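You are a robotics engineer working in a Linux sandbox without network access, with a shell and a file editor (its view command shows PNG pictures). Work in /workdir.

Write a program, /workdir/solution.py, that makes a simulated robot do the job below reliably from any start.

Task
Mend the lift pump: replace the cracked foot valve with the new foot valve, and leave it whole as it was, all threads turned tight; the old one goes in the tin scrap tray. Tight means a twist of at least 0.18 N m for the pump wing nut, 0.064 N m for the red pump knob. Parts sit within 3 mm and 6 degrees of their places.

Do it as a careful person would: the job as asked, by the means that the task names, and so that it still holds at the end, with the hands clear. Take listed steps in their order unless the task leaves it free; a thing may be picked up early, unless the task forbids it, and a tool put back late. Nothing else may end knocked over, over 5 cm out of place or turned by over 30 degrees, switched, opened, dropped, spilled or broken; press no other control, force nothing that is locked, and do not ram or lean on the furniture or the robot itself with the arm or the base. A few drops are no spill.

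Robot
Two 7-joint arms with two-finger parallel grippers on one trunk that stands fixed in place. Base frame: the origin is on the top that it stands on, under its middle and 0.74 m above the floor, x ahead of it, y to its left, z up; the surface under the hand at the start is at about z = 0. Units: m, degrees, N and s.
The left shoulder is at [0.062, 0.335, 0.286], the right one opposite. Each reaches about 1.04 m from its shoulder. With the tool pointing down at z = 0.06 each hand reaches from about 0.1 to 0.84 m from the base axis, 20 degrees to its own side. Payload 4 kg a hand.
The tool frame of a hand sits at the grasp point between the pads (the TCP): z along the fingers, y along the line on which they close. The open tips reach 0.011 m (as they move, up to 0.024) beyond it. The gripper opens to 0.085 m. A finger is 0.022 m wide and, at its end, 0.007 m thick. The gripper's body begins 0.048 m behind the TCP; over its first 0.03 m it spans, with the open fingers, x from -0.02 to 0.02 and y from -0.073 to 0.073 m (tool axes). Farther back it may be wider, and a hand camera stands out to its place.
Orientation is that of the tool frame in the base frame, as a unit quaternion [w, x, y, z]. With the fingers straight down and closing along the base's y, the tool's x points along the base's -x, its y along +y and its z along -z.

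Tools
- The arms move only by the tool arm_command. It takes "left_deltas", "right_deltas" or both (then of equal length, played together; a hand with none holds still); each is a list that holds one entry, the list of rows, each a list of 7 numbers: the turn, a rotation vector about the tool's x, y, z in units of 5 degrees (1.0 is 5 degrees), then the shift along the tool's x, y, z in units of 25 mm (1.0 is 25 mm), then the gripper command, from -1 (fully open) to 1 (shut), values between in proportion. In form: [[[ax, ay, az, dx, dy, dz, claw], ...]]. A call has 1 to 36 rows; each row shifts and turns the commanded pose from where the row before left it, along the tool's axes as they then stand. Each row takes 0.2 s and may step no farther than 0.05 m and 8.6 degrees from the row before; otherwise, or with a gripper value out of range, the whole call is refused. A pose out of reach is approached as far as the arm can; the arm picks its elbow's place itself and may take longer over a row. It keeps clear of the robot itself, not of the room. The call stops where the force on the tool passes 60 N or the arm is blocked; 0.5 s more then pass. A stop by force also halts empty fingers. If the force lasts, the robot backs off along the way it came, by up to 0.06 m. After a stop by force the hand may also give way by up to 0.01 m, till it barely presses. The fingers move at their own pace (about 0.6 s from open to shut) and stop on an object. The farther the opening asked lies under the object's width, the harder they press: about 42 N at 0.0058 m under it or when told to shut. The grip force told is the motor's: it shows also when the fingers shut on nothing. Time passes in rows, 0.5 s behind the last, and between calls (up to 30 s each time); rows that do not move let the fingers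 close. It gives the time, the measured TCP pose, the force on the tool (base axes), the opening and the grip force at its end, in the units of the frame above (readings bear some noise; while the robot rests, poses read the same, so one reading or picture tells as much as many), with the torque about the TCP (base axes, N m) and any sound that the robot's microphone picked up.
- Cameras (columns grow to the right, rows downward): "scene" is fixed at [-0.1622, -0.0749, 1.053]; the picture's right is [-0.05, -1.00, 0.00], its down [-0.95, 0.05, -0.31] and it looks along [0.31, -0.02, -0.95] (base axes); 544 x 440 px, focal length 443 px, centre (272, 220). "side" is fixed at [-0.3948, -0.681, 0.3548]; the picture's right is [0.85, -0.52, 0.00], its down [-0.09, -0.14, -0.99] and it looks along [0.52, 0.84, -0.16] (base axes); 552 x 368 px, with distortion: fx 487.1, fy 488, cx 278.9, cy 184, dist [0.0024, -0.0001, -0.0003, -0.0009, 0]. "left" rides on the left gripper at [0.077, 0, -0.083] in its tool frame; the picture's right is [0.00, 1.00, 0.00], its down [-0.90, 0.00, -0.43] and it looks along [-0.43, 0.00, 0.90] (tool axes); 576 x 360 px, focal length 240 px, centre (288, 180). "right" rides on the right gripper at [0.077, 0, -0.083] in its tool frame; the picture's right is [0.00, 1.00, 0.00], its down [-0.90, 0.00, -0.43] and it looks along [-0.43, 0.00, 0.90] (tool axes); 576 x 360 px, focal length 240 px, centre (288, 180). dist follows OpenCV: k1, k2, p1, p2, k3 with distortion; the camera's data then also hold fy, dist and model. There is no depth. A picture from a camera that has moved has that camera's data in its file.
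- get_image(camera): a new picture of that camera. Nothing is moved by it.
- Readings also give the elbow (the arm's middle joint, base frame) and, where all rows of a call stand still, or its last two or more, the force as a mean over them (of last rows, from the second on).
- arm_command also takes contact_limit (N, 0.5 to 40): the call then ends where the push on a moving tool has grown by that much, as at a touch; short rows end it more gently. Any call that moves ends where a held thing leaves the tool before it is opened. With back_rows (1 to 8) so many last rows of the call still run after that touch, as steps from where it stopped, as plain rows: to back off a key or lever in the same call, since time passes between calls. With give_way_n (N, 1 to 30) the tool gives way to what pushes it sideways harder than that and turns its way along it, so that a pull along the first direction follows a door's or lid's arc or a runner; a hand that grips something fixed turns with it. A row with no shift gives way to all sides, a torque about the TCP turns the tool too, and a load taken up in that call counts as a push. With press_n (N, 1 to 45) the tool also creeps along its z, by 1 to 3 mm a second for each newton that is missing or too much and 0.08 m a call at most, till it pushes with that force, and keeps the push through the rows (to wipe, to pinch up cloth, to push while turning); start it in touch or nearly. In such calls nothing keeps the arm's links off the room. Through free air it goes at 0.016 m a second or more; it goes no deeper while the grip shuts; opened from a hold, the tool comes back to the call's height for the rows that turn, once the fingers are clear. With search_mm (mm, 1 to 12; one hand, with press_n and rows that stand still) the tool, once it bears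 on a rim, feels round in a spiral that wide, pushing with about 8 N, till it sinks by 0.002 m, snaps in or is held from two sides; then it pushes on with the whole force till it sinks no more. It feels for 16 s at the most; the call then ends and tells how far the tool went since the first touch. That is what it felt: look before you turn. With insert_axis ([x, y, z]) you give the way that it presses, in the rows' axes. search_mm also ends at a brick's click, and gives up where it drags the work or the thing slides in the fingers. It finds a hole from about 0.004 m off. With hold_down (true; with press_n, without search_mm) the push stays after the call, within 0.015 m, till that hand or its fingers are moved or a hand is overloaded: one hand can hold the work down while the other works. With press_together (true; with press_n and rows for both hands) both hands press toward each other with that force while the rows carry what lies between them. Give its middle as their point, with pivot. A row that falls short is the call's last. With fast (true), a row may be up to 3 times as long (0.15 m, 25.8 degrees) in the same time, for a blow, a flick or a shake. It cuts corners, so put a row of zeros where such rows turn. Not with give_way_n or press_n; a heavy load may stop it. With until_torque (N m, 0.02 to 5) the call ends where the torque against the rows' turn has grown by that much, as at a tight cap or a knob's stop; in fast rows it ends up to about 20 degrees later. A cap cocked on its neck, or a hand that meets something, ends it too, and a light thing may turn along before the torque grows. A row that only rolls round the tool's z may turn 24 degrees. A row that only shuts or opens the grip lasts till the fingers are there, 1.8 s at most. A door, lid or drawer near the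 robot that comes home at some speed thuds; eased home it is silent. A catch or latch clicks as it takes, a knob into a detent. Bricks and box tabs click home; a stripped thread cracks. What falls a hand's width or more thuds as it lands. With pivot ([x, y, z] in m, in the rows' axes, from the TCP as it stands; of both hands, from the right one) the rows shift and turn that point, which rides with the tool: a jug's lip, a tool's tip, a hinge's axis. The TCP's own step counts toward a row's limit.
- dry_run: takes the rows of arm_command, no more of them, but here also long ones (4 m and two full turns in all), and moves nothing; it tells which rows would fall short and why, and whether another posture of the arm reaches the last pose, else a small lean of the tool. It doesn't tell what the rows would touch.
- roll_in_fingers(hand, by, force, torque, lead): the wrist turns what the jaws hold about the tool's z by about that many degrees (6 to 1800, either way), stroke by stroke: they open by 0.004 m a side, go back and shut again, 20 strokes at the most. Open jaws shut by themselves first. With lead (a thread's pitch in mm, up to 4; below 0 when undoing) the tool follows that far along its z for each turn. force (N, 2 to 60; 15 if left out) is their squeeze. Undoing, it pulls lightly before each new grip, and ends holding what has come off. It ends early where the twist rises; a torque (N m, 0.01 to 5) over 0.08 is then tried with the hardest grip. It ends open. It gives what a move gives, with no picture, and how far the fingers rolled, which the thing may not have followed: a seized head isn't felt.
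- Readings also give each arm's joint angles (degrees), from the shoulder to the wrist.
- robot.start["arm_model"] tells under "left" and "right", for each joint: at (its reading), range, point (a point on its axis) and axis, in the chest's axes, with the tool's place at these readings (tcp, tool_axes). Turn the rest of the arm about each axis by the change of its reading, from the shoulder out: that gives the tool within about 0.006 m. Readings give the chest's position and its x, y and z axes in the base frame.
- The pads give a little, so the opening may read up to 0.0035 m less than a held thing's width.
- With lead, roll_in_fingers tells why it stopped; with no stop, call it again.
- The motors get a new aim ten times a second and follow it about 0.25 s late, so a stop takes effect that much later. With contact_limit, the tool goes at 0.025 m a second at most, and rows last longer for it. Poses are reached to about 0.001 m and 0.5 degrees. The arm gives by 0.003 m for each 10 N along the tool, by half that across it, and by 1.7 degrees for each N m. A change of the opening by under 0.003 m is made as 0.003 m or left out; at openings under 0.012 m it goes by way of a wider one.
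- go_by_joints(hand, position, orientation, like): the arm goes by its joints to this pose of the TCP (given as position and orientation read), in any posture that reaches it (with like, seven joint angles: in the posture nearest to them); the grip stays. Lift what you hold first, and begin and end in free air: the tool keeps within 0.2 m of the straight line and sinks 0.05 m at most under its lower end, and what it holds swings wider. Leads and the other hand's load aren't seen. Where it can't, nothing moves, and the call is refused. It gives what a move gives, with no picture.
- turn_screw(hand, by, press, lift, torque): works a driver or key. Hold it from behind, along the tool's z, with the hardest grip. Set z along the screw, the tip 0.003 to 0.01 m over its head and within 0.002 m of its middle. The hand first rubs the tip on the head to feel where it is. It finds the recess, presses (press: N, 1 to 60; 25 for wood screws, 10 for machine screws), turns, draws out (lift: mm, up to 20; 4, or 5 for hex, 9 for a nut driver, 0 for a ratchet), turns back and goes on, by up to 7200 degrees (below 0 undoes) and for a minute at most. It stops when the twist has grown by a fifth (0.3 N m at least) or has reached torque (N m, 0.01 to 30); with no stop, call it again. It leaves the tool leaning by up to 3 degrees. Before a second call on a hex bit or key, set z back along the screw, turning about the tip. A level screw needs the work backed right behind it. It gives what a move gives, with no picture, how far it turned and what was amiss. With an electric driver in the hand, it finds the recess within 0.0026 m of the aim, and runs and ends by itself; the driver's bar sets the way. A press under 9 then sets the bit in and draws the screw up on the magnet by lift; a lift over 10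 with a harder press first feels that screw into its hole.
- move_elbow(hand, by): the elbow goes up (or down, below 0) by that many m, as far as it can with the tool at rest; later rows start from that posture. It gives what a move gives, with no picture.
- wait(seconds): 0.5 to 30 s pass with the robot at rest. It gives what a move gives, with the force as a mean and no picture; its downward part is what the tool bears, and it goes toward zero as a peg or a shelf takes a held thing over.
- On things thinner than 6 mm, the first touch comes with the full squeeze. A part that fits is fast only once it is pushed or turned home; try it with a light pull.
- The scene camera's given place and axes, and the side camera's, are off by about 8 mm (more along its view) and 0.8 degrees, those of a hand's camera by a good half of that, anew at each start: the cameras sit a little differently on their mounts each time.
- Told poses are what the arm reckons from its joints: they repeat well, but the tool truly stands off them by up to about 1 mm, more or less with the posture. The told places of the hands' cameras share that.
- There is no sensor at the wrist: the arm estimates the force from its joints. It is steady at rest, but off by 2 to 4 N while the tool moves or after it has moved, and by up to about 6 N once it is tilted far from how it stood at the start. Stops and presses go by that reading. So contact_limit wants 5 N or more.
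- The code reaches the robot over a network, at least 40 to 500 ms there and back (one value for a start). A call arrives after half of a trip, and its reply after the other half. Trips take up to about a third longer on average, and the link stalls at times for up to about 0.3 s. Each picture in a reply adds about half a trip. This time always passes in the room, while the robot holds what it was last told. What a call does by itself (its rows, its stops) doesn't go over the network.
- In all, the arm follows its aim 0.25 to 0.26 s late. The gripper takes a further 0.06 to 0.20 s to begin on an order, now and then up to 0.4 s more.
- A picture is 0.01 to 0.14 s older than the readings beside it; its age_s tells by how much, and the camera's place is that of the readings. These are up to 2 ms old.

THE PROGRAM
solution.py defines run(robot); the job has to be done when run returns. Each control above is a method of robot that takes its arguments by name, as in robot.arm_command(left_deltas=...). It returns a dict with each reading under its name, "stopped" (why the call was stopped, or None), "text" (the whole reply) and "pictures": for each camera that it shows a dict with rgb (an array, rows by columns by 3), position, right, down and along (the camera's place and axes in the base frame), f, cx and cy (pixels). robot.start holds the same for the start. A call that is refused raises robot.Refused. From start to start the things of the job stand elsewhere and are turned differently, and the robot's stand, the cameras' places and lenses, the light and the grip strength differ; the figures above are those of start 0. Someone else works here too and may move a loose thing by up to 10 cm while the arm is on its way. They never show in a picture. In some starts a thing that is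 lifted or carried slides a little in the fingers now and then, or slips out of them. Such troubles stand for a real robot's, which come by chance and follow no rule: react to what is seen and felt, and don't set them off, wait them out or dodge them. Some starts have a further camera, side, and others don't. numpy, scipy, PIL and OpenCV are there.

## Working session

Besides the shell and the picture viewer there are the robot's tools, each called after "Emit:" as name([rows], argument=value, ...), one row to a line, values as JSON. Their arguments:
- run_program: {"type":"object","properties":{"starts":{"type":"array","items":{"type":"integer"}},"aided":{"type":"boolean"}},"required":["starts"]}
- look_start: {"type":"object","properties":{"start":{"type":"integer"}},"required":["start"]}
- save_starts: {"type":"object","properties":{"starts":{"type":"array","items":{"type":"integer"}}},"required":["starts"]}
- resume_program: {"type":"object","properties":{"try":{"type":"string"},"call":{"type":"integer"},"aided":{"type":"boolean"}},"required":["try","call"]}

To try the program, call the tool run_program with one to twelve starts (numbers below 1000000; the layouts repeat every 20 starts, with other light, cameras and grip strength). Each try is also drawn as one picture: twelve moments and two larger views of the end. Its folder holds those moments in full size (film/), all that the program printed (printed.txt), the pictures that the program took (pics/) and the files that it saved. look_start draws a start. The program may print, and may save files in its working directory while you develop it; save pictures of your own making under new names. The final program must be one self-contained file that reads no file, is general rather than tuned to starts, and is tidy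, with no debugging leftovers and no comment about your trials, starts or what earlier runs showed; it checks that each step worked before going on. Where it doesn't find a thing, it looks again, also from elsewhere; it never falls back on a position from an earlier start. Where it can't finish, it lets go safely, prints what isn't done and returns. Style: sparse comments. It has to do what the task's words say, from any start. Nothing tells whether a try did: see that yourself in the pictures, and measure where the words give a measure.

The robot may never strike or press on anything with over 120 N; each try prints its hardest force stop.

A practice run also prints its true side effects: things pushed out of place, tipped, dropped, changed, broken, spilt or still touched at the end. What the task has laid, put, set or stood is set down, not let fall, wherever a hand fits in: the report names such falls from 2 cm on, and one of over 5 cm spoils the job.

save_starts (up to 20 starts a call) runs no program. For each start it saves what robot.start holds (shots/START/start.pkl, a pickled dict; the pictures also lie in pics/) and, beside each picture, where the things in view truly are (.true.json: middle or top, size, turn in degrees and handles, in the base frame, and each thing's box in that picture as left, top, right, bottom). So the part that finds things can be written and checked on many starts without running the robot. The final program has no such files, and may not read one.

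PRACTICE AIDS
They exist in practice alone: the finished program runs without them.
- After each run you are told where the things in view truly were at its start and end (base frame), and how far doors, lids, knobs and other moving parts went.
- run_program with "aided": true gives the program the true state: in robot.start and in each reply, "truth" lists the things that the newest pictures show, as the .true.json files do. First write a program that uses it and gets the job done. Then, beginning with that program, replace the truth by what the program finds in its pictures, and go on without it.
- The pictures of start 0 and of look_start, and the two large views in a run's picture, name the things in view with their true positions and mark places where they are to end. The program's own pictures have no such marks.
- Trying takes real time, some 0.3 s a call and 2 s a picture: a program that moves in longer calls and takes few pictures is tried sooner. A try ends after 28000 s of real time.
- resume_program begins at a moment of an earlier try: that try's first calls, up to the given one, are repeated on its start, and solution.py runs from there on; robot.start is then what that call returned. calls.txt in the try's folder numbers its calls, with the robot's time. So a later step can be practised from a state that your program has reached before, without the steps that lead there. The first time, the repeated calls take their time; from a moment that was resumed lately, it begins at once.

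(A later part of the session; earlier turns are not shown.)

```bash
cd /workdir && cat src/b_parts.py
```

```text
# Sizes of the pump; its frame has x along the studs and the spout towards -y.
STUD, STUD_TOP, SEAT_Z, RIM_Z, COVER_Z, PISTON_Z = 0.056, 0.150, 0.030, 0.037, 0.142, 0.052
PITCH, THREAD = 0.001, 6 * 360
TRAY_FLOOR = 0.004
GREEN, RED, BRASS, BLACK, PLAIN = range(5)


def box(length, width, low, high, x=0.0, y=0.0):
    return np.array([(x + a * length / 2, y + b * width / 2, z) for a in (-1, 1) for b in (-1, 1) for z in (low, high)])


def turned(*rings, x=0.0, y=0.0):
    return np.array([radius * heading(a) + (x, y, z) for radius, z in rings for a in range(0, 360, 18)])


def tube(radius, *ends):
    ring = turned((radius, 0))[::2]
    return np.vstack([ring[:, order] + end for end in ends for order in ([0, 1, 2], [0, 2, 1], [2, 0, 1])])


def centre_of(points):
    return (points.min(0) + points.max(0)) / 2


class Thing:
    """Convex, coloured shapes in a frame whose origin is the middle of the thing's foot. The first one marks it."""
    rests, turns, doubt, held = [(0, 0)], 12, 0.05, None

    def __init__(self, name, shapes):
        self.name, self.shapes = name, shapes
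        self.p, self.R, self.seen = np.zeros(3), np.eye(3), False

    @property
    def pose(self):
        return self.p, self.R

    @pose.setter
    def pose(self, pose):
        self.p, self.R = pose

    @property
    def yaw(self):
        return yaw_lean(self.R)[0]

    @property
    def points(self):
        return np.vstack([points for points, _ in self.shapes])

    @property
    def mark(self):
        return self.p + self.R @ centre_of(self.shapes[0][0])

    @property
    def lowest(self):
        return self.p[2] + (self.points @ self.R[2]).min()

    def placed(self, pose=None):
        p, R = pose or self.pose
        return [(p + points @ R.T, colour) for points, colour in self.shapes]

    def bulk(self):
        return [points for points, _ in self.placed()]

    def posed(self, p, R):
        twin = copy.copy(self)
        twin.pose = p, R
        return twin

    def ways(self):
        """Copies of the thing in each of the ways that it can rest."""
        return [self.posed(self.p, turn([lying, 0, 0]) @ spun(rolled)) for lying, rolled in self.rests]


class Stand(Thing):
    def __init__(self):
        studs = [(turned((radius, low), (radius, high), x=x), PLAIN) for x in (STUD, -STUD)
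                 for radius, low, high in ((0.006, SEAT_Z, 0.132), (0.003, 0.132, STUD_TOP))]
        super().__init__('pump', [(box(0.143, 0.071, 0.018, SEAT_Z), GREEN), (box(0.197, 0.118, 0, 0.015), RED), *studs])


class Tray(Thing):
    def __init__(self):
        super().__init__('scrap tray', [])

    def holds(self, part):
        return np.all(np.abs((part.p - self.p) @ self.R) < (0.04, 0.035, 0.03))

    def bulk(self):
        walls = [box(0.1, 0.003, 0, 0.024, y=y) for y in (0.044, -0.044)] + [box(0.003, 0.09, 0, 0.024, x=x) for x in (0.049, -0.049)]
        return [self.p + points @ self.R.T for points in walls + [box(0.1, 0.09, 0, TRAY_FLOOR)]]


class Leaflet(Thing):
    """The leaning sheet, known by the places of its coloured drawings."""
    turns = 24

    def __init__(self):
        drawings = [(63, 139, -136, -102, GREEN), (49, 59, -148, -90, RED), (143, 153, -148, -90, RED), (59, 143, -99, -90, RED),
                    (59, 143, -148, -140, RED), (144, 162, -41, -24, RED), (49, 153, -164, -163, PLAIN)]
        super().__init__('leaflet', [(self.patch(*edges), colour) for *edges, colour in drawings])

    @staticmethod
    def patch(left, right, low, high):
        return np.array([(u, 0.589 * v, 132.5 + 0.808 * v) for u in (left, right) for v in (low, high)]) / 1000

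    def bulk(self):
        strips = [self.patch(-210, 210, v, v + 41) for v in range(-164, 164, 41)]
        return [self.p + np.vstack([points, points * (1, 1, 0)]) @ self.R.T for points in strips]


LEANS = (0, 4, -4, 10, -10, 18, -18, 26, -26, 34, -34)
STEEPEST = 65


class Part(Thing):
    """A loose part whose place on the pump is `home`.

    Standing, it is gripped across `width` with the fingertips at the height `tips`; lying, at its `waist`, or at an end to get it out of a corner.
    `grips` are the tool's headings on it, with a cost each. `play` tells by how many degrees it is seen to tilt and to turn in the fingers,
    `sway` from what tilt it rights itself, `sure` what match tells it from all else.
    """
    sway, sure = 30, 0.5

    def __init__(self, name, shapes, home):
        super().__init__(name, shapes)
        self.home, self.stood, self.missed = np.array(home, float), True, []

    @property
    def stands(self):
        return tilt(self.R) < 8

    @property
    def tall(self):
        return self.tips > 0.05

    @property
    def height(self):
        return self.points[:, 2].max()

    @property
    def middle(self):
        return self.p + self.R[:, 2] * self.height / 2

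    @property
    def hover(self):
        """How far above its grip the fingers are clear of it."""
        return max(self.height - self.tips + 0.025, 0.05)

    def handy(self, yaw):
        """Whether a tool with this heading has one of the grips in which the part can be fitted."""
        return any(abs(wrap(yaw - self.yaw - grip)) < 10 for grip, cost in self.grips.items() if not cost)

    def at_home(self, stand):
        return self.posed(stand.p + stand.R @ self.home, stand.R)

    def stuck(self, stand):
        self.seen = False

    def pose_in(self, p, R):
        offset, rotation = self.held
        return p + R @ offset, R @ rotation

    def bulk_in(self, p, R):
        """Its bulk in a tool at this pose. A tall part that is held aslant may swing down."""
        twin = self.posed(*self.pose_in(p, R))
        return twin.bulk() + [p + TIP * R[:, 2] + turned((0.04, 0), (0.04, 0.011 - self.height))] * (self.tall and tilt(twin.R) > 20)

    def swung(self, pivot, by):
        return self.posed(pivot + turn(by) @ (self.p - pivot), turn(by) @ self.R)

    def tool_for(self, p, R):
        """The tool pose that brings the held part to this pose."""
        offset, rotation = self.held
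        return p - R @ rotation.T @ offset, R @ rotation.T

    def lean_needed(self, R):
        """The tool's lean that stands the part up if it is gripped with this orientation."""
        x, _, z = R.T @ self.R[:, 2]
        return (np.degrees(np.arctan2(x, -z)) + 150) % 360 - 150

    def grasps(self):
        """Tool poses that grip the part as it stands or lies, each with a cost. Those like a grip that has missed cost more."""
        return [(p, R, cost + 40 * sum(apart(p, q) < 0.02 and np.linalg.norm(turn_of(R.T @ Q)) < 20 for q, Q in self.missed))
                for p, R, cost in (self.standing_grasps() if self.stands else self.lying_grasps())]

    def standing_grasps(self):
        for (yaw, cost), lean in product(self.grips.items(), LEANS):
            R = upright(self.yaw + yaw, lean)
            yield self.p + UP * (self.tips + 0.009 * abs(np.sin(np.radians(lean)))) - TIP * R[:, 2], R, cost

    def lying_grasps(self):
        axis, end = self.R[:, 2], min(self.height - self.waist, 0.011)
        places = [(end, 0)] if tilt(self.R) > 140 else [(self.waist, 0)] + [(end, 40), (self.height - end, 40)] * self.tall
        skews = (0, 10, -10) if self.tall else (0, 10, -10, 22, -22, 34, -34, 45, -45)
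        floor = RIM_Z if isinstance(self, Valve) and SEAT_Z - 0.005 < self.lowest < RIM_Z else self.lowest
        for (along, cost), side, skew, lean in product(places, (180, 0), skews, (0, 12, -12, 25, -25, 36, -36)):
            R = upright(bearing(axis) + side + skew, lean)
            tips = self.p + axis * along + R[:, 2] * self.width / 4
            tips[2] = max(tips[2], floor + 0.0015 + 0.011 * abs(np.sin(np.radians(lean))))
            left = 0 if cost else max(self.lean_needed(R) - STEEPEST, -25 - self.lean_needed(R), 0)
            yield tips - TIP * R[:, 2], R, cost + left / 2 + max(left - 25, 0) + max(abs(skew) / 2, abs(skew) - 5)


class Nut(Part):
    tips, waist, width, play = 0.003, 0.0145, 0.0147, (0, 8)
    grips = {0: 0, 180: 0, 20: 5, -20: 5, 160: 5, -160: 5}
    rests = [(0, 0), (90, 0), (117, 0)]

    def __init__(self, name, x):
        outline = (7.5, 3.2), (17, 8.6), (19, 16), (17.8, 21.5), (10.3, 21.5), (7.5, 10.7)
        wing = np.array([(r, y, z) for r, z in outline for y in (-1.6, 1.6)]) / 1000
        super().__init__(name, [(turned((0.0076, 0), (0.0076, 0.011)), BRASS), (wing, BRASS), (wing * (-1, 1, 1), BRASS)], (x, 0, COVER_Z))
        self.undone = 0.0  # degrees up its thread; None when it is off

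    @property
    def opening(self):
        return 0.034 if self.stands else 0.056

    def stuck(self, stand):
        self.seen = apart(self.p, self.at_home(stand).p) < 0.004
        self.undone = THREAD - 70 if self.seen else None


class Valve(Part):
    tips, waist, width, opening, play = 0.008, 0.0175, 0.018, 0.045, (0, 0)
    grips = dict.fromkeys(range(0, 360, 15), 0)
    rests = [(0, 0), (112, 0), (180, 0)]

    def __init__(self, name, colour):
        super().__init__(name, [(turned((0.009, 0), (0.009, 0.022)), colour), (turned((0.0157, 0), (0.0157, 0.0045)), colour)], (0, 0, SEAT_Z))


class Barrel(Part):
    tips, waist, width, play, sway = 0.069, 0.036, 0.049, (4, 1), 15
    grips = {35: 0, 145: 0, -35: 8, -145: 8, 0: 8, 180: 8}
    rests, doubt = [(0, 0), (90, 72), (90, -72), (90, 180), (180, 0)], 0.005

    def __init__(self):
        bend = (0, -0.0485, 0.058)
        super().__init__('barrel', [(turned((0.024, 0), (0.025, 0.09)), BRASS), (tube(0.0072, (0, -0.025, 0.058), bend), BRASS),
                                    (tube(0.0072, bend, (0, -0.056, 0.043)), BRASS)], (0, 0, SEAT_Z))

    @property
    def opening(self):
        return 0.075 if self.stands else 0.065


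class Plunger(Part):
    """The plunger with its knob, and the cover that slides on its rod."""
    tips, waist, width, opening, play, sure = 0.132, 0.146, 0.038, 0.065, (4, 3), 0.35
    grips = {90: 0, 270: 0, 45: 4, 135: 4, 225: 4, 315: 4}
    HANGING, FITTED = 0.049, COVER_Z - PISTON_Z

    def __init__(self):
        super().__init__('plunger', [], (0, 0, PISTON_Z))
        self.slide(self.HANGING)

    def slide(self, top, slant=0):
        cover, boss = (points @ turn([0, slant, 0]).T + UP * top for points in (box(0.136, 0.052, -0.01, 0), turned((0.0125, 0), (0.0125, 0.01))))
        piston = [(turned((0.0195, low), (0.0195, high)), colour) for low, high, colour in ((0, 0.014, RED), (0.014, 0.02, BRASS), (0.02, 0.039, PLAIN))]
        self.shapes = [(cover, GREEN), (boss, BRASS), *piston, (turned((0.005, top + 0.01), (0.005, 0.127)), PLAIN),
                       (turned((0.012, 0.127), (0.019, 0.14), (0.019, 0.151), (0.013, 0.158)), RED)]
        return self

    def at_home(self, stand):
        return super().at_home(stand).slide(self.FITTED)

    def swung(self, pivot, by):
        twin = super().swung(pivot, by)
        return twin.slide(self.HANGING) if tilt(twin.R) < 75 else twin

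    def ways(self):
        """It stands, leans on an end of the cover, or lies with the cover anywhere on the rod."""
        lying = [self.posed(self.p, turn([90, 0, 0])).slide(top) for top in np.linspace(self.HANGING, 0.117, 7)]
        return [self.posed(self.p, turn([0, lean, 0])).slide(self.HANGING) for lean in (0, 43)] + lying
```

```bash
cd /workdir && cat src/d_room.py; cat hook_drop.py; cat lg.sh; ls runs | tail -30
```

```text
FAN = np.array([heading(a) for a in range(0, 360, 15)])
BODY = [turned((0.05, 0), (0.05, 0.07)), box(0.18, 0.06, 0, 0.12, x=-0.02), box(0.14, 0.04, 0, 1.0, x=-0.07),
        *[turned((0.065, 0), (0.065, 0.75), x=0.06, y=y) for y in (0.33, -0.33)]]
WALL = box(2.0, 0.5, 0, 1.0, y=0.76)


def hand_balls(width):
    balls = [(0, 0, -0.11, 0.04), (0, 0, -0.17, 0.048), (0, 0, -0.24, 0.048), (0, 0, -0.31, 0.055), (0.05, 0, -0.1, 0.022), (0.085, 0, -0.09, 0.025)]
    for s in (1, -1):
        balls += [(0, s * (width / 2 + 0.004), 0.013, 0.011), (0, s * (width / 2 + 0.008), -0.008, 0.013),
                  (0, s * (width / 3 + 0.026), -0.035, 0.02), (0, s * 0.05, -0.065, 0.022),
                  (0, s * 0.017, -0.07, 0.024), (0.07, s * 0.025, -0.18, 0.03)]
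    return np.array(balls)


class Blocks:
    """Shapes as upright prisms, each given by its top and by how far it extends in the fan's directions."""

    def __init__(self, shapes):
        self.extent = np.array([(points @ FAN.T).max(0) for points in shapes])
        self.top = np.array([points[:, 2].max() for points in shapes])

    def beside(self, points):
        return ((points @ FAN.T)[:, None] - self.extent).max(2)

    def gaps(self, p, R, widths, load=None):
        """Level and upright gaps between each piece of the hand or its load and each block, and the lowest point."""
        balls = np.vstack([hand_balls(width) for width in widths])
        centres, carried = p + balls[:, :3] @ R.T, load.bulk_in(p, R) if load else []
        near = np.vstack([centres @ FAN.T - balls[:, 3:]] + [(points @ FAN.T).min(0) for points in carried])
        bottoms = np.append(centres[:, 2] - balls[:, 3], [points[:, 2].min() for points in carried])
        return (near[:, None] - self.extent).max(2), bottoms[:, None] - self.top, bottoms.min()

    def clearance(self, p, R, width):
        level, above, _ = self.gaps(p, R, [width])
        return np.maximum(level, above).min()

    def rise(self, p, R, widths, load=None):
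        """How far the tool has to rise from this pose to pass safely over what is under it."""
        level, above, lowest = self.gaps(p, R, widths, load)
        return max(0, 0.02 - above[(level < 0.015) & (self.top < 0.5)].min(initial=1), 0.03 - lowest)


class Room:
    def __init__(self, stand, things):
        self.stand, self.things = stand, [stand, *things]

    def known(self, without=()):
        return [thing for thing in self.things if thing.seen and thing not in without]

    def stack(self, part):
        """The part, and the parts that it is in or on."""
        return [thing for thing in self.things if isinstance(thing, Part) and apart(thing.p, part.p) < 0.01]

    @property
    def fixtures(self):
        """The robot's own stand, and the wall behind the pump."""
        return BODY + [self.stand.p + WALL @ self.stand.R.T] * self.stand.seen

    def blocks(self, without=()):
        return Blocks(self.fixtures + [points for thing in self.known(without) if not thing.held for points in thing.bulk()])

    def holds(self, points, margin=0.0):
        """Whether the points lie on the work table, which is narrowest on the side of the spout."""
        if not self.stand.seen:
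            return np.hypot(points[..., 0], points[..., 1]) < 0.9
        q = (points - self.stand.p) @ self.stand.R
        off_body = Blocks(BODY).beside(points.reshape(-1, 3)).min(1).reshape(q.shape[:-1]) > 0
        return (q[..., 1] > margin - 0.35) & (np.abs(q[..., :2]).max(-1) < 0.58 - margin) & off_body

    def surface(self, spot):
        """The height of the table, plate or tray floor at this place."""
        blocks = self.blocks([thing for thing in self.things if isinstance(thing, Part)])
        return blocks.top[(blocks.beside(spot[None])[0] < -0.005) & (blocks.top < SEAT_Z + 0.001)].max(initial=0)

    def floors(self, spot_at):
        """The heights that a thing may rest on, given where it would be at each height."""
        blocks = self.blocks([thing for thing in self.things if isinstance(thing, Valve)])
        tops = [top for k, top in enumerate(blocks.top) if k >= len(self.fixtures) and blocks.beside(spot_at(top)[None])[0, k] < 0]
        return [z for z in (0.0, *sorted(tops)[-2:]) if z > self.surface(spot_at(z)) - 0.001]

    def route(self, arm, goal, goal_R, width):
        """Stops round the shoulder from the arm's aim to the goal, no higher than what is on the way demands."""
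        ends = []
        for p, R in ((arm.aim, arm.aim_R), (goal, goal_R)):
            az = bearing(p - arm.shoulder)
            ends.append(np.array([apart(p, arm.shoulder), az, az + arm.sign * (arm.roll(p, R) - 180), p[2], *yaw_lean(R @ DOWN)[1]]))
        a, b = ends
        swept = np.hypot(b[0] - a[0], np.radians(b[1] - a[1]) * max(a[0], b[0]))
        n = max(1, int(np.ceil(max(swept / 0.035, np.hypot(b[2] - a[2], np.linalg.norm(b[4:] - a[4:])) / 7.8))))
        blocks, widths, poses, need = self.blocks(), [arm.gap] if arm.load else np.linspace(arm.gap, width, 3), [], []
        for t in np.linspace(0, 1, n + 1):
            r, az, yaw, z, *lean = a + (b - a) * t
            R = turn(lean) @ upright(yaw)
            p = at(arm.shoulder + r * heading(az), z)
            poses.append((p, R))
            need.append(z + blocks.rise(arm.within_reach(p, R), R, widths, arm.load))
        heights = np.minimum(np.maximum.accumulate(need), np.maximum.accumulate(need[::-1])[::-1])
        padded = np.pad(heights, 1, mode='edge')
        heights = np.maximum(heights, np.maximum(padded[:-2], padded[2:]) - 0.015)
        stops = [(arm.within_reach(at(p, z), R), R, width) for (p, R), z in zip(poses, heights)]
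        if heights[0] > a[3] + 0.01:
            stops.insert(0, (*stops[0][:2], arm.width))
        if heights[-1] > b[3] + 0.002:
            stops += [stops[-1], (arm.within_reach(goal, goal_R), goal_R, width)]
        return stops

    def free_spots(self, part, arms):
        """Places near the pump where the part can stand with room for these arms' hands around it, each with a cost, the best first."""
        grid = np.dstack([*np.mgrid[-0.42:0.421:0.015, -0.42:0.421:0.015], np.zeros((57, 57))]).reshape(-1, 3) + self.stand.p
        grid, blocks = grid[self.holds(grid, 0.13)], self.blocks([part])
        room = np.select([np.arange(len(blocks.top)) < len(self.fixtures), blocks.top > 0.06], [0.14, 0.08], 0.06) + 0.04 * part.tall
        cost = np.linalg.norm(grid - self.stand.p, axis=1) + 10 * np.maximum(room - blocks.beside(grid), 0).max(1) + 10 * np.maximum(0.05 - grid[:, 0], 0)
        for arm in arms:
            cost += 20 * np.maximum(np.abs(np.hypot(*(grid - arm.shoulder)[:, :2].T) - 0.455) - 0.155, 0)
        return [(grid[k], 30 * cost[k]) for k in np.argsort(cost, kind='stable')]
_travel = Job.travel
def travel(self, arm, p, R, width=None):
    part = arm.load
    if part and not hasattr(self, 'plan'):
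        self.rng = np.random.default_rng(int(abs(self.tray.p[0]) * 1e7))
        self.plan = {name: self.rng.integers(2) for name in ('barrel', self.rng.choice(['plunger', 'plunger', 'new valve', 'cracked valve', 'first wing nut']))}
    if part and part.name in self.plan:
        self.plan[part.name] -= 1
        if self.plan[part.name] < 0:
            del self.plan[part.name]
            stops = self.room.route(arm, p, R, arm.width)
            k = self.rng.integers(len(stops))
            arm.follow(stops[:k + 1])
            arm.load, part.held, part.seen = None, None, False
            arm.go(width=min(arm.gap + 0.02, OPEN))
            log('TOPPLED', part.name, np.round(part.p * 1000), k, len(stops))
            raise Retry('test drop ' + part.name)
    return _travel(self, arm, p, R, width)
Job.travel = travel

def spin_down(self, nut):
    nut.undone = 0
    return True
Job.spin_down, Job.push_wing = spin_down, lambda self, nut: True
#!/bin/bash
# lg.sh RUN [from [to]]
awk -v a=${2:-0} -v b=${3:-99999} '($1+0>=a && $1+0<=b) || $1!~/^[0-9]+$/' runs/$1/log.txt | sed 's/ wing nut//; s/cpu0\.[0-9]//; s/  */ /g; s/stopped in //; s/the force on the tool changed by as much as was asked.*/touch/; s/; the commanded pose.*//; s/ hand)/)/; s/ -> / /' | cut -c1-${W:-170}
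047_start1
047_start11
047_start13
047_start2
047_start3
047_start5
048_start0
048_start10
048_start12
048_start4
048_start6
048_start7
048_start8
048_start9
049_start0
049_start14
049_start15
049_start16
049_start17
049_start7
049_start8
049_start9
050_start1
050_start11
050_start13
050_start18
050_start19
050_start2
050_start3
050_start5
```

```bash
cd /workdir && ls runs/050_start11 runs/050_start13; cat runs/050_start11/printed.txt | head -60; cat src/z_dev.py
```

```text
runs/050_start11:
calls.txt
film.png
log.txt
printed.txt
shots.pkl
snaps.pkl
solution.py

runs/050_start13:
calls.txt
film.png
log.txt
printed.txt
snaps.pkl
solution.py
Trying again: test drop barrel
Trying again: test drop cracked valve
Trying again: the fingers missed the cracked valve
Trying again: the fingers missed the cracked valve
Trying again: the fingers missed the cracked valve
Trying again: the fingers missed the cracked valve
Trying again: the fingers missed the cracked valve
Trying again: the fingers missed the cracked valve
The pump is mended.


import base64, pickle, time, traceback
SNAP = None
HOOK = None
LOG = open('log.txt', 'w')


class Spy:
    def __init__(s, robot):
        s.r, s.n, s.t, s.truth, s.shots, s.job, s.snaps, s.tag = robot, 0, 0, None, [], None, {}, ''
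        s.start, s.Refused, s.last = robot.start, robot.Refused, {}

    def __getattr__(s, name):
        def f(**k):
            try:
                r = getattr(s.r, name)(**k)
            except s.Refused as e:
                s.n += 1
                log('REFUSED', name, str(e)[:300])
                raise
            s.n += 1
            s.t, s.reply = r.get('time_s', s.t), r if 'right_position' in r else getattr(s, 'reply', None)
            if name == 'get_image':
                s.truth, pic = r.get('truth'), dict(r['pictures'][k['camera']])
                pic['png'] = cv2.imencode('.png', pic.pop('rgb')[..., ::-1])[1]
                arm = next((a for a in s.job.arms if a.side == k['camera']), None)
                for o in s.truth or []:
                    if 'centre' in o and 'nut' not in o['name']:
                        old = s.last.get(o['name'])
                        if old and apart(old['centre'], o['centre']) > 0.006 and abs(old['centre'][2] - o['centre'][2]) < 0.03 and max(old['foot_top_z'][0], o['foot_top_z'][0]) < 0.002:
                            log('MOVED?', o['name'], old['centre'], old['yaw'], old['tilt'], o['centre'], o['yaw'], o['tilt'])
                        s.last[o['name']] = o
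                s.shots.append(dict(n=s.n, tag=s.tag, side=k['camera'], pic=pic, truth=s.truth, state=state(s.job), t=s.t,
                                    p=arm and arm.p, R=arm and arm.R, gap=arm and arm.gap))
            elif r.get('stopped'):
                log('   stop:', r['stopped'][:150])
            if name == 'dry_run' and any('short' in key for key in r):
                log('   dry:', r['text'][:300].replace('\n', ' '))
            heard = re.search(r'(?i)(sound|heard|microphone)[^\n]*', r.get('text', '')) if name != 'get_image' else None
            if heard:
                log('   sound:', heard.group(0)[:100])
            return r
        return f


def log(*a):
    print(SPY.n, '%.0fs' % SPY.t, *a, file=LOG, flush=True)


def state(job):
    keep = lambda o, skip: {k: v for k, v in o.__dict__.items() if k not in skip}
    return pickle.dumps(dict(things=[keep(t, ()) for t in job.room.things], arms=[dict(keep(a, ('robot', 'load')), load=a.load and a.load.name) for a in job.arms],
                             mounts=job.eyes.mounts, worker=job.worker and job.worker.side, active=job.active and job.active.side))


def restore(job, blob):
    S = pickle.loads(blob)
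    for t, d in zip(job.room.things, S['things']):
        t.__dict__.update(d)
    for a, d in zip(job.arms, S['arms']):
        a.__dict__.update(d, load=next((t for t in job.room.things if t.name == d['load']), None))
    by = {a.side: a for a in job.arms}
    job.eyes.mounts.update(S['mounts'])
    job.worker, job.active = by.get(S['worker']), by.get(S['active'])


def off(thing):
    key = {'pump': 'pump cover', 'scrap tray': 'tin scrap tray', 'cracked valve': 'cracked', 'new valve': 'new foot', 'barrel': 'barrel',
           'plunger': 'pump plunger', 'leaflet': 'leaflet'}.get(thing.name, 'wing nut')
    me = '%s %s y%.0f t%.0f' % (thing.name, np.round(thing.p * 1000, 1), thing.yaw, tilt(thing.R))
    c = [o for o in SPY.truth or [] if key in o['name'] and 'centre' in o]
    if not c:
        return me
    o = min(c, key=lambda o: np.linalg.norm(o['centre'] - thing.p))
    mid = thing.p + thing.R @ {'barrel': (0, -0.0195, 0.045), 'plunger': (0, 0, 0.067), 'wing nut': (0, 0, 0.011), 'cracked': (0, 0, 0.011), 'new foot': (0, 0, 0.011),
                               'pump plunger': (0, 0, 0.067), 'pump cover': (0, 0, 0.142), 'tin scrap tray': (0, 0, 0.012), 'leaflet': (0, 0, 0.133)}[key]
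    yaw = next((q['yaw'] for q in SPY.truth if 'cover' in q['name']), o['yaw']) if thing.name == 'plunger' else o['yaw']
    return me + ' ERR %s dy%.1f (true y%.0f t%.0f)' % (np.round((mid - o['centre']) * 1000, 1), wrap(thing.yaw - yaw, 180), yaw, o['tilt'])


def traced(cls, name):
    inner = getattr(cls, name)

    def outer(self, *a, **k):
        part = next((x for x in a if isinstance(x, Thing)), None) or next((x.load for x in a if isinstance(x, Arm)), None)
        SPY.tag, t0 = name + ' ' + (part.name if part else ''), time.process_time()
        try:
            r = inner(self, *a, **k)
        except Exception as e:
            log(name, 'RAISED', type(e).__name__, e)
            raise
        arm = self.active
        log(name, '->', round(float(r), 4) if isinstance(r, (bool, float, np.bool_)) else '', off(part) if part else '',
            '| %s g%.1f F%s' % (arm.side[0], arm.gap * 1000, np.round(arm.force).astype(int)) if arm else '', 'cpu%.1f' % (time.process_time() - t0))
        if name == 'survey':
            for t in (self.stand, self.tray, self.leaflet, self.new, *self.nuts):
                log('  ', off(t), t.seen)
            log('   mounts', {k: np.round(m * [1e3, 1e3, 1e3, 1, 1, 1], 1).tolist() for k, m in self.eyes.mounts.items()})
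        if HOOK:
            HOOK(self, name, part)
        return r
    outer.__name__ = name
    setattr(cls, name, outer)


for name in ('survey', 'hunt', 'study', 'examine', 'grip', 'check_grip', 'lower', 'release', 'stand_up', 'recover', 'find_tray', 'pull', 'insert',
             'cover_is_down', 'press_cover', 'start_thread', 'fasten', 'spin_down', 'push_wing'):
    traced(Job, name)
_best, _tray, _attempt = Eyes.best, Eyes.tray, Job.attempt


def best(self, things, views):
    r = _best(self, things, views)
    if r[1]:
        log('     match %.2f of %d %s' % (r[0], len(things), r[1].name))
    return r


def tray(self, *a):
    r = _tray(self, *a)
    log('     tray %.2f' % r[0], r[1] and np.round(r[1][0] * 1000))
    return r


def attempt(self, step, *args):
    SPY.k += 1
    if SNAP and SPY.k < SNAP[0]:
        return
    log('== step', SPY.k, step.__name__, *[a.name for a in args])
    SPY.snaps[SPY.k] = SPY.n, state(self)
    return _attempt(self, step, *args)


Eyes.best, Eyes.tray, Job.attempt = best, tray, attempt
SHOOT = False


def felt(self, nut, push, way, wing):
    arm, stud, W = self.worker, self.home(nut), spun(wing)
    F, T = np.array(arm.force), np.array(SPY.reply[arm.side + '_ft_torque'])
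    tips, yaw = (arm.p + TIP * arm.R[:, 2] - stud) @ W * 1000, ''
    if SHOOT:
        SPY.tag = 'felt'
        self.eyes.look(arm)
        o = [o for o in SPY.truth if 'wing nut' in o['name'] and apart(o['centre'], stud) < 0.01]
        yaw = o and 'true %.0f (pump %.0f)' % (wrap(o[0]['yaw'] - wing, 180), wrap(o[0]['yaw'] - self.stand.yaw, 180))
    log('   felt push %.1f way %.1f lag %s F%s twist %.2f tips %s' % (push, way * 1000, np.round((arm.p - arm.aim) @ W * 1000, 1), np.round(F @ W, 1), (T + np.cross(arm.p - stud, F))[2], np.round(tips, 1)), yaw)


Job.felt = felt


def run(robot):
    global SPY
    SPY = Spy(robot)
    SPY.k = -1
    if SNAP:
        SPY.n, SPY.start = SNAP[1], SNAP[3]
    SPY.job = job = Job(SPY)
    if SNAP:
        restore(job, base64.b64decode(SNAP[2]))
    try:
        job.run()
    except Exception:
        log(traceback.format_exc())
        print(traceback.format_exc()[-600:])
    finally:
        pickle.dump(SPY.shots, open('shots.pkl', 'wb'))
        pickle.dump(SPY.snaps, open('snaps.pkl', 'wb'))
```

```bash
cd /workdir && cat src/c_eyes.py
```

```text
HEAD = box(0.062, 0.1, 0.86, 0.93, x=-0.14)
HAND = np.vstack([box(0.04, 0.12, 0, TIP), box(0.14, 0.16, -0.2, -0.05, x=0.04)])


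def ramp(x, low, high):
    return np.clip((x - low) / (high - low), 0, 1)


def fingers(gap):
    """The gripper's outline in the tool frame."""
    tip = TIP - 0.013 * (gap / OPEN) ** 2.5
    shapes = [box(0.05, 0.15, -0.075, -0.055)]
    for s in (1, -1):
        shapes += [box(0.022, 0.008, tip - 0.038, tip, y=s * (gap / 2 + 0.004)),
                   np.vstack([box(0.016, 0.004, tip - 0.004, tip - 0.004, y=s * (gap / 2 + 0.008)), box(0.016, 0.016, tip - 0.045, tip - 0.03, y=s * (gap / 2 + 0.009))]),
                   np.vstack([box(0.039, 0.024, tip - 0.05, tip - 0.036, y=s * (gap / 2 + 0.01)), box(0.039, 0.06, -0.06, -0.06, y=s * 0.04)])]
    return shapes


class View:
    """A picture, split into how green, red, brassy and black each pixel is beside the lit table.

    Black counts only in patches that are darker than what is around them. Glare may be brass or not.
    """

    def __init__(self, picture, mount, cover):
        rgb = picture['rgb']
        lens = np.array([[picture['f'], 0, picture['cx']], [0, picture.get('fy', picture['f']), picture['cy']], [0, 0, 1]], float)
        if picture.get('dist') is not None:
            rgb = cv2.undistort(rgb, lens, np.array(picture['dist'], float))
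        self.focal, self.middle, self.size = lens.diagonal()[:2], lens[:2, 2], np.array(rgb.shape[1::-1])
        self.told = np.array(picture['position'], float), np.array([picture[k] for k in ('right', 'down', 'along')], float).T
        self.mount, self.cover = mount, cover
        rgb = cv2.GaussianBlur(rgb.astype(np.float32), (0, 0), 0.6)
        log, faded = np.log(rgb + 12), 1 + 0.6 * ramp(rgb[..., 1], 150, 230)
        red, yellow, self.light = (log[..., 0] - log[..., 1]) * faded, (log[..., 1] - log[..., 2]) * faded, log[..., 1]
        table = (rgb[..., 1] > 70) & (rgb.max(2) < 245) & (np.abs(red - 0.07) < 0.17) & (np.abs(yellow - 0.24) < 0.24)
        if table.any():
            red, yellow, self.light = (c - np.percentile(c[table], q) for c, q in ((red, 50), (yellow, 50), (self.light, 90)))
        strong, brassy = np.hypot(red, yellow), ramp(np.degrees(np.arctan2(yellow, red)), 28, 42)
        green = ramp(-red, 0.16, 0.36)
        black = ramp(np.clip(-2.5 * yellow, 0, 0.3) - self.light, 0.95, 1.2) * ramp(-red - yellow, -0.02, 0.08) * (1 - ramp(strong, 0.35, 0.5))
        black *= ramp(cv2.morphologyEx(self.light, cv2.MORPH_BLACKHAT, self.square(0.045)), 0.25, 0.45)
        brass = ramp(strong, 0.1, 0.4) * ramp(yellow, 0.08, 0.25) * brassy * (1 - green)
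        self.colours = np.dstack([green, ramp(red, 0.12, 0.4) * (1 - brassy), brass, black]).astype(np.float32)
        white = np.clip(cv2.erode(rgb[..., 1], np.ones((3, 3))).max(), 190, 245)
        self.glare = (cv2.dilate(ramp(rgb[..., 1], white - 25, white - 8), np.ones((3, 3))) * (1 - self.colours[..., BRASS])).astype(np.float32)

    def square(self, side):
        """A patch of pixels that is about this wide on the table."""
        return np.ones((int(self.focal[0] * side / max(self.told[0][2] - 0.03, 0.1)) | 1,) * 2, np.uint8)

    def frame(self, mount=None):
        mount = self.mount if mount is None else mount
        eye, axes = self.told
        return eye + axes @ mount[:3], axes @ turn(mount[3:])

    def project(self, points, frame=None):
        eye, axes = frame or self.frame()
        q = (points - eye) @ axes
        return self.middle + self.focal * q[..., :2] / np.maximum(q[..., 2:], 0.005)

    def ground(self, pixel, z):
        eye, axes = self.frame()
        ray = axes @ np.append((pixel - self.middle) / self.focal, 1)
        return eye + ray * (z - eye[2]) / min(ray[2], -0.05)


class Window:
    """A piece of a view in which shapes are drawn and compared with the picture."""
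    FINE = 3
    INK = [tuple(255 * row) for row in np.eye(5)[:, :4]]

    def __init__(self, view, points, margin, pixels, others, hidden):
        px = view.project(points)
        margin = 4 + margin * np.ptp(px, axis=0).max()
        self.view, self.low = view, np.clip(np.floor(px.min(0) - margin), 0, view.size - 4).astype(int)
        self.high = np.clip(np.ceil(px.max(0) + margin), self.low + 4, view.size).astype(int)
        span = self.high - self.low
        self.size = np.maximum(np.round(span * min(1, pixels / span.max())), 2).astype(int)
        self.scale = self.size / span
        self.seen, glare = (cv2.resize(layer[self.low[1]:self.high[1], self.low[0]:self.high[0]], tuple(self.size), interpolation=cv2.INTER_AREA)
                            for layer in (view.colours, view.glare))
        self.others = []
        covered = self.draw([(points, GREEN) for points in view.cover + hidden])[..., GREEN]
        self.weight = np.dstack([1 - cv2.dilate(covered, np.ones((3, 3)))] * 4)
        self.weight[..., BRASS] *= 1 - glare
        self.others = [shape for shape in others if self.shows(shape[0])]
        self.bare = self.draw([])

    def shows(self, points):
        px = self.view.project(points)
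        return (px.max(0) > self.low).all() and (px.min(0) < self.high).all()

    def draw(self, shapes, mount=None):
        frame = self.view.frame(mount)
        canvas = np.zeros((*self.size[::-1] * self.FINE, 4), np.uint8)
        for points, colour in sorted(self.others + shapes, key=lambda shape: shape[0][:, 2].max()):
            px = (self.view.project(points, frame) - self.low) * self.scale * self.FINE - 0.5
            cv2.fillConvexPoly(canvas, cv2.convexHull(np.round(np.clip(px, -3e4, 3e4) * 8).astype(np.int32)), self.INK[colour], cv2.LINE_8, 3)
        return cv2.resize(canvas, tuple(self.size), interpolation=cv2.INTER_AREA).astype(np.float32) / 255

    @staticmethod
    def channels(shapes):
        """The shapes' own colours, and the one that they show by hiding it: brass mirrors the green, black does not."""
        own = sorted({colour for _, colour in shapes} - {PLAIN})
        return own, [GREEN] * (BLACK in own)

    def miss(self, shapes, mount=None):
        return ((self.draw(shapes, mount) - self.seen) * self.weight)[..., sum(self.channels(shapes), [])]

    def match(self, shapes):
        """How much of the unexplained colour here the shapes explain: 1 at best, below 0 if they are not there."""
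        bare, drawn, (own, hidden) = self.bare, self.draw(shapes), self.channels(shapes)
        before, after, change = ((((a - b) * self.weight) ** 2).sum((0, 1)) for a, b in ((bare, self.seen), (drawn, self.seen), (drawn, bare)))
        area = max(cv2.contourArea(cv2.convexHull((self.view.project(points) * self.scale).astype(np.float32))) for points, colour in shapes if colour != PLAIN)
        return float((before - after)[own + hidden].sum() / (max(before[own].sum(), change[own].sum() / 2, area / 4, 1) + change[hidden].sum()))


# Ways in which a fit may move a thing: each row is a likely shift and turn.
LEVEL = np.diag([0.01, 0.01, 0, 0, 0, 20])
FREE = np.diag([0.01, 0.01, 0.01, 15, 15, 20])
MOUNT = np.array([0.005, 0.005, 0.012, 0.6, 0.6, 0.6])


class Eyes:
    def __init__(self, robot, room, arms):
        self.robot, self.room, self.arms = robot, room, arms
        self.mounts = {camera: np.zeros(6) for camera in ('scene', 'left', 'right')}

    def look(self, arm=None):
        camera = arm.side if arm else 'scene'
        cover = [arm.p + points @ arm.R.T for points in fingers(arm.gap)] if arm else [HEAD] + [a.p + HAND @ a.R.T for a in self.arms]
        return View(self.robot.get_image(camera=camera)['pictures'][camera], self.mounts[camera], cover)

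    def window(self, view, thing, points, margin, pixels):
        others = [other for other in self.room.known() if not thing or other.name != thing.name]
        hidden = [points for other in others if isinstance(other, Leaflet) and not (thing and thing.held) for points in other.bulk()]
        return Window(view, points, margin, pixels, [shape for other in others for shape in other.placed()], hidden)

    def whole(self, view, thing=None):
        eye, axes = view.frame()
        return self.window(view, thing, eye + np.array([(-2, -2, 1), (2, 2, 1)]) @ axes.T, 0, 1000)

    def match(self, thing, views):
        points = thing.p + thing.points @ thing.R.T
        return float(np.mean([self.window(view, thing, points, 0.12, 120).match(thing.placed()) for view in views]))

    def best(self, things, views):
        """The best match among these guesses, and that guess. In doubt, a thing stands."""
        return max([(self.match(thing, views) - thing.doubt * (tilt(thing.R) > 20), k, thing) for k, thing in enumerate(things)], default=(0, 0, None))[::2]

    def fit(self, thing, views, moves=LEVEL, pivot=None, calibrate=False, stages=(36, 80, 200)):
        """A copy of the thing, moved until its drawing covers what is seen. Calibrating also corrects the camera's mount."""
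        moves, mount = moves[np.abs(moves).any(1)], views[0].mount
        pivot = thing.p + thing.R @ centre_of(thing.points) if pivot is None else pivot
        radius = np.linalg.norm(thing.p + thing.points @ thing.R.T - pivot, axis=1).max()
        distance, n = np.linalg.norm(pivot - views[0].told[0]), len(moves)
        sizes = np.linalg.norm(moves[:, :3], axis=1) + np.radians(np.linalg.norm(moves[:, 3:], axis=1)) * radius
        x = np.zeros(n)
        if calibrate:
            x, sizes = np.append(x, mount / MOUNT), np.concatenate([sizes, MOUNT[:3], np.radians(MOUNT[3:]) * distance])

        def moved(x):
            shift, spin = x[:n] @ moves[:, :3], turn(x[:n] @ moves[:, 3:])
            return pivot + shift + spin @ (thing.p - pivot), spin @ thing.R

        def misses(x):
            shapes = thing.placed(moved(x))
            return np.concatenate([cv2.GaussianBlur(w.miss(shapes, x[n:] * MOUNT if calibrate else None), (0, 0), 1.2).ravel() for w in windows])

        for pixels in stages:
            p, R = moved(x)
            windows = [self.window(view, thing, p + thing.points @ R.T, 0.05 + 8 / pixels, pixels) for view in views]
            prior = windows[0].scale.min()
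            steps = 0.7 * distance / (views[0].focal[0] * prior) / sizes
            for _ in range(6):
                J = np.array([(misses(x + d) - misses(x - d)) / (2 * d.sum()) for d in np.diag(steps)], float)
                dx = np.linalg.solve(J @ J.T + prior * np.eye(len(x)), -J @ misses(x) - prior * x)
                before, x = x, min([x + dx * k for k in (0, 0.5, 1, 2)], key=lambda t: (misses(t) ** 2).sum() + prior * t @ t)
                if calibrate:
                    mount[:] = x[n:] * MOUNT
                if np.abs((x - before) / steps).max() < 0.2:
                    break
        return thing.posed(*moved(x))

    def blobs(self, view, thing, allowed):
        """The middles of the patches in the thing's colour that nothing known explains."""
        (points, colour), (eye, axes), whole = thing.shapes[0], view.frame(), self.whole(view, thing)
        spare = whole.seen[..., colour] * whole.weight[..., 0] * (1 - cv2.dilate(whole.bare[..., colour], np.ones((5, 5))))
        mask = cv2.morphologyEx((spare > 0.4).astype(np.uint8), cv2.MORPH_CLOSE, np.ones((3, 3)))
        if colour == BLACK:
            mask = cv2.morphologyEx(mask, cv2.MORPH_OPEN, view.square(0.009))
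        _, _, stats, middles = cv2.connectedComponentsWithStats(mask)
        found = []
        for area, pixel in zip(stats[1:, cv2.CC_STAT_AREA], middles[1:] + 0.5):
            spot = view.ground(pixel, centre_of(points)[2])
            share = area / np.prod(np.sort(np.ptp(points, axis=0))[1:] * view.focal / ((spot - eye) @ axes[:, 2]))
            if 0.1 < share < 8 and self.room.holds(spot) and allowed(spot):
                found.append((abs(np.log(share)), len(found), pixel))
        return [pixel for _, _, pixel in sorted(found)[:6]]

    def search(self, thing, views, allowed=lambda spot: True):
        """The best match for the thing, standing or lying anywhere in the first view, and a copy of it in that pose."""
        view, guesses = views[0], []
        for pixel in self.blobs(view, thing, allowed):
            for way in thing.ways():
                mark = centre_of(way.shapes[0][0])
                height, reach = (way.R @ mark)[2] - (way.points @ way.R[2]).min(), np.linalg.norm(way.points - mark, axis=1).max()
                for floor in self.room.floors(lambda z: view.ground(pixel, z + height)):
                    spot = view.ground(pixel, floor + height)
                    windows = [self.window(v, thing, spot + tube(reach, (0, 0, 0)), 0, 5 * thing.turns) for v in views]
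                    turns = [spun(yaw) @ way.R for yaw in np.arange(thing.turns) * 360 / thing.turns]
                    ranked = [(sum(w.match(way.placed((spot - R @ mark, R))) for w in windows), len(guesses), k, way.posed(spot - R @ mark, R))
                              for k, R in enumerate(turns)]
                    guesses += sorted(ranked)[-2:]
        fitted = [self.fit(guess[-1], views, 2 * LEVEL, stages=(36, 80)) for guess in sorted(guesses)[-7:]]
        return self.best([guess for guess in fitted if guess.lowest > self.room.surface(guess.mark) - 0.005], views)

    def leaning(self, thing, views):
        """Fits for a thing that may lean on something: from the three likeliest ways of turning it about its mark."""
        spot, way = thing.mark, thing.ways()[0]
        mark = centre_of(way.shapes[0][0])
        windows = [self.window(view, thing, spot + tube(np.linalg.norm(way.points - mark, axis=1).max(), (0, 0, 0)), 0, 60) for view in views]

        def score(R):
            return sum(window.match(way.placed((spot - R @ mark, R))) for window in windows)

        axes = [spun(yaw) @ turn([lean, 0, 0]) for lean in (22, 45, 68, 140) for yaw in range(0, 360, 30)]
        turns = sorted([max((R @ spun(roll) for roll in range(0, 360, 72)), key=score) for R in axes], key=score)
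        return [self.fit(way.posed(spot - R @ mark, R), views, FREE) for R in turns[-3:]]

    def tray(self, view, near, reach):
        """The best match for the tray's four dark walls within reach of a place, and its pose."""
        cell = 0.003
        n = int((reach + 0.08) / cell)
        grid = np.dstack([*np.mgrid[-n:n + 1, -n:n + 1] * cell, np.full((2 * n + 1,) * 2, 0.012)])
        whole = self.whole(view)
        clear = whole.weight[..., 0] * (1 - view.colours[..., :BLACK].max(2))
        light, best = np.dstack([view.light * clear, clear]), (0, None)

        def cells(length):
            return int(round(length / cell))

        for yaw in range(0, 180, 10):
            spots = at(near, 0) + grid @ spun(yaw).T
            flat = cv2.remap(light, (view.project(spots) - 0.5).astype(np.float32), None, cv2.INTER_LINEAR)
            sides = []
            for axis, half in ((0, 0.0465), (1, 0.0415)):
                total, share = cv2.blur(flat, (cells(0.08) | 1, 1)[::1 - 2 * axis]).transpose(2, 0, 1)
                line = np.where(share > 0.4, total / np.maximum(share, 0.01), np.nan)
                near_by = [np.roll(line, cells(d), axis) for d in (-0.003, 0, 0.003)]
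                wall = (np.min(near_by, 0) + np.mean(near_by, 0)) / 2
                for s in (1, -1):
                    outside, dark, inside = (np.roll(layer, s * cells(d), axis) for layer, d in ((line, half + 0.022), (wall, half), (line, half - 0.018)))
                    sides.append(np.nan_to_num(np.minimum(outside - dark, 2 * (inside - dark) + 0.15)))
            sides = np.sort(np.minimum(sides, 1), 0)
            score = (sides[0] + 2 * sides[1] + sides[2] / 2) / 3.5 * (np.hypot(grid[..., 0], grid[..., 1]) < reach) * self.room.holds(spots)
            k = np.unravel_index(np.argmax(score), score.shape)
            if score[k] > best[0]:
                best = float(score[k]), (at(spots[k], 0), spun(yaw))
        return best
```

```bash
cd /workdir && grep -n "cracked" runs/050_start11/log.txt | head -5; W=190 ./lg.sh 050_start11 | awk '/step 5/,/step 6/' | grep -v "match" | head -90
```

```text
96:146 255s      match 0.76 of 1 cracked valve
97:146 255s examine -> 1.0 cracked valve [211.7   4.5  30. ] y-90 t0 ERR [ 1.7 -0.5 -0. ] dy-0.1 (true y-90 t0) | r g45.2 F[ 2 -1  0] cpu0.1
98:149 260s grip ->  cracked valve [211.7   4.5  30. ] y-90 t0 ERR [ 1.7 -0.5 -0. ] dy-0.1 (true y-90 t0) | r g17.6 F[ 2 -1  0] cpu0.0
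99:150 261s pull -> 1.0 cracked valve [211.4   4.5  38.1] y-90 t0 ERR [ 1.4 -0.5  8.1] dy-0.2 (true y-90 t0) | r g17.6 F[ 2 -1 -3] cpu0.0
100:153 265s TOPPLED cracked valve [230.  66. 170.] 3 9
143 248s == step 5 scrap
146 255s examine 1.0 cracked valve [211.7 4.5 30. ] y-90 t0 ERR [ 1.7 -0.5 -0. ] dy-0.1 (true y-90 t0) | r g45.2 F[ 2 -1 0] 
149 260s grip cracked valve [211.7 4.5 30. ] y-90 t0 ERR [ 1.7 -0.5 -0. ] dy-0.1 (true y-90 t0) | r g17.6 F[ 2 -1 0] 
150 261s pull 1.0 cracked valve [211.4 4.5 38.1] y-90 t0 ERR [ 1.4 -0.5 8.1] dy-0.2 (true y-90 t0) | r g17.6 F[ 2 -1 -3] 
153 265s TOPPLED cracked valve [230. 66. 170.] 3 9
156 269s recover | r g50.0 F[ 0 -1 0] 
168 284s study 1.0 cracked valve [352.4 -3.4 0. ] y-8 t0 ERR [-0.6 -1.4 -1. ] dy60.2 (true y112 t112) | r g84.8 F[ 0 -1 0] cpu1.9
168 284s hunt cracked valve [352.4 -3.4 0. ] y-8 t0 ERR [-0.6 -1.4 -1. ] dy60.2 (true y112 t112) | r g84.8 F[ 0 -1 0] cpu2.4
171 289s examine 1.0 cracked valve [352.8 -3. 0. ] y-8 t0 ERR [-0.2 -1. -1. ] dy60.2 (true y112 t112) | r g44.8 F[1 0 0] 
174 294s grip RAISED Retry the fingers missed the cracked valve
177 299s recover | r g43.2 F[ 1 -2 1] 
189 313s study 1.0 cracked valve [351.6 -2.1 0. ] y-20 t0 ERR [-1.4 -1.1 -1. ] dy47.1 (true y113 t112) | r g85.2 F[2 0 0] cpu2.4
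189 313s hunt cracked valve [351.6 -2.1 0. ] y-20 t0 ERR [-1.4 -1.1 -1. ] dy47.1 (true y113 t112) | r g85.2 F[2 0 0] cpu2.8
192 318s examine 1.0 cracked valve [354.5 -4.1 0. ] y-20 t0 ERR [ 1.5 -3.1 -1. ] dy47.1 (true y113 t112) | r g45.2 F[ 1 -2 0] 
195 323s grip RAISED Retry the fingers missed the cracked valve
198 327s recover | r g44.0 F[ 1 -1 0] 
210 341s study 1.0 cracked valve [351.7 -2.8 0. ] y-25 t0 ERR [-1.3 -0.8 -1. ] dy42.6 (true y112 t112) | r g84.8 F[ 1 0 -1] cpu2.6
210 341s hunt cracked valve [351.7 -2.8 0. ] y-25 t0 ERR [-1.3 -0.8 -1. ] dy42.6 (true y112 t112) | r g84.8 F[ 1 0 -1] cpu3.0
214 354s examine 1.0 cracked valve [355.5 -4. 0. ] y-25 t0 ERR [ 2.5 -2. -1. ] dy42.6 (true y112 t112) | r g44.8 F[ 2 -1 -2] 
217 359s grip RAISED Retry the fingers missed the cracked valve
220 363s recover | r g42.4 F[ 2 1 -2] 
232 377s study 1.0 cracked valve [352.1 -2.7 0. ] y-90 t0 ERR [-0.9 -0.7 -1. ] dy-21.6 (true y112 t112) | r g85.2 F[ 1 0 -2] cpu2.7
232 377s hunt cracked valve [352.1 -2.7 0. ] y-90 t0 ERR [-0.9 -0.7 -1. ] dy-21.6 (true y112 t112) | r g85.2 F[ 1 0 -2] cpu3.0
235 384s examine 1.0 cracked valve [352.8 -2.8 0. ] y-90 t0 ERR [-0.2 -0.8 -1. ] dy-21.6 (true y112 t112) | r g45.2 F[ 1 -1 1] 
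238 389s grip RAISED Retry the fingers missed the cracked valve
241 393s recover | r g42.0 F[ 1 0 -2] 
257 417s study 1.0 cracked valve [352.2 -1.5 0. ] y-29 t0 ERR [-0.8 -1.5 -1. ] dy39.3 (true y112 t112) | r g85.2 F[ 2 0 -1] cpu2.9
257 417s hunt cracked valve [352.2 -1.5 0. ] y-29 t0 ERR [-0.8 -1.5 -1. ] dy39.3 (true y112 t112) | r g85.2 F[ 2 0 -1] cpu3.6
260 423s examine 1.0 cracked valve [353.1 -0.6 0. ] y-29 t0 ERR [ 0.1 -0.6 -1. ] dy39.3 (true y112 t112) | r g45.2 F[1 0 1] 
263 428s grip RAISED Retry the fingers missed the cracked valve
266 432s recover | r g40.4 F[ 0 2 -2] 
281 455s study 1.0 cracked valve [352.1 0.7 0. ] y-44 t0 ERR [-0.9 -1.3 -1. ] dy21.9 (true y114 t112) | r g85.2 F[3 2 0] cpu2.9
281 455s hunt cracked valve [352.1 0.7 0. ] y-44 t0 ERR [-0.9 -1.3 -1. ] dy21.9 (true y114 t112) | r g85.2 F[3 2 0] cpu3.6
284 467s examine 1.0 cracked valve [ 3.528e+02 -2.000e-01 0.000e+00] y-44 t0 ERR [-0.2 -2.2 -1. ] dy21.9 (true y114 t112) | r g45.2 F[ 0 0 -2] 
287 472s grip RAISED Retry the fingers missed the cracked valve
290 476s recover | r g43.6 F[1 0 0] 
302 491s study 0.0 cracked valve [ 3.528e+02 -2.000e-01 0.000e+00] y-44 t0 ERR [-0.2 -3.2 -1. ] dy21.9 (true y114 t112) | r g85.2 F[ 1 0 -1] cpu2.8
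314 510s study 1.0 cracked valve [346.5 -3. 12.3] y115 t110 ERR [ 2.1 -0.3 -3.5] dy0.8 (true y114 t112) | r g85.2 F[ 2 -2 0] cpu2.2
314 510s hunt cracked valve [346.5 -3. 12.3] y115 t110 ERR [ 2.1 -0.3 -3.5] dy0.8 (true y114 t112) | r g85.2 F[ 2 -2 0] cpu5.6
317 517s examine 1.0 cracked valve [346.1 -4.7 12.3] y123 t110 ERR [ 0.9 -0.9 -3.5] dy8.7 (true y114 t112) | r g45.2 F[ 1 -1 0] 
320 522s grip cracked valve [346.1 -4.7 12.3] y123 t110 ERR [ 0.9 -0.9 -3.5] dy8.7 (true y114 t112) | r g18.0 F[ 1 -2 2] 
321 523s pull 1.0 cracked valve [345.7 -4.6 20.5] y123 t110 ERR [ 0.5 -0.8 4.7] dy8.9 (true y114 t112) | r g18.0 F[ 2 -1 -3] 
325 527s check_grip cracked valve [266.7 209.9 120.8] y164 t98 ERR [ 0.5 -0.4 -1.8] dy-7.1 (true y171 t100) | r g18.0 F[ 0 -2 -2] 
325 527s tray 0.66 [266. 229. 0.]
327 531s lower -0.0017 cracked valve [266.1 229.6 18.3] y164 t98 ERR [-1.000e-01 1.930e+01 -1.043e+02] dy-7.0 (true y171 t100) | r g18.0 F[ 1 -1 4] 
329 534s release cracked valve [266.1 229.6 4. ] y164 t0 ERR [ -1.9 8.6 -106. ] dy-7.0 (true y171 t100) | r g45.6 F[ 1 0 -1] 
330 534s == step 6 seat new valve
```

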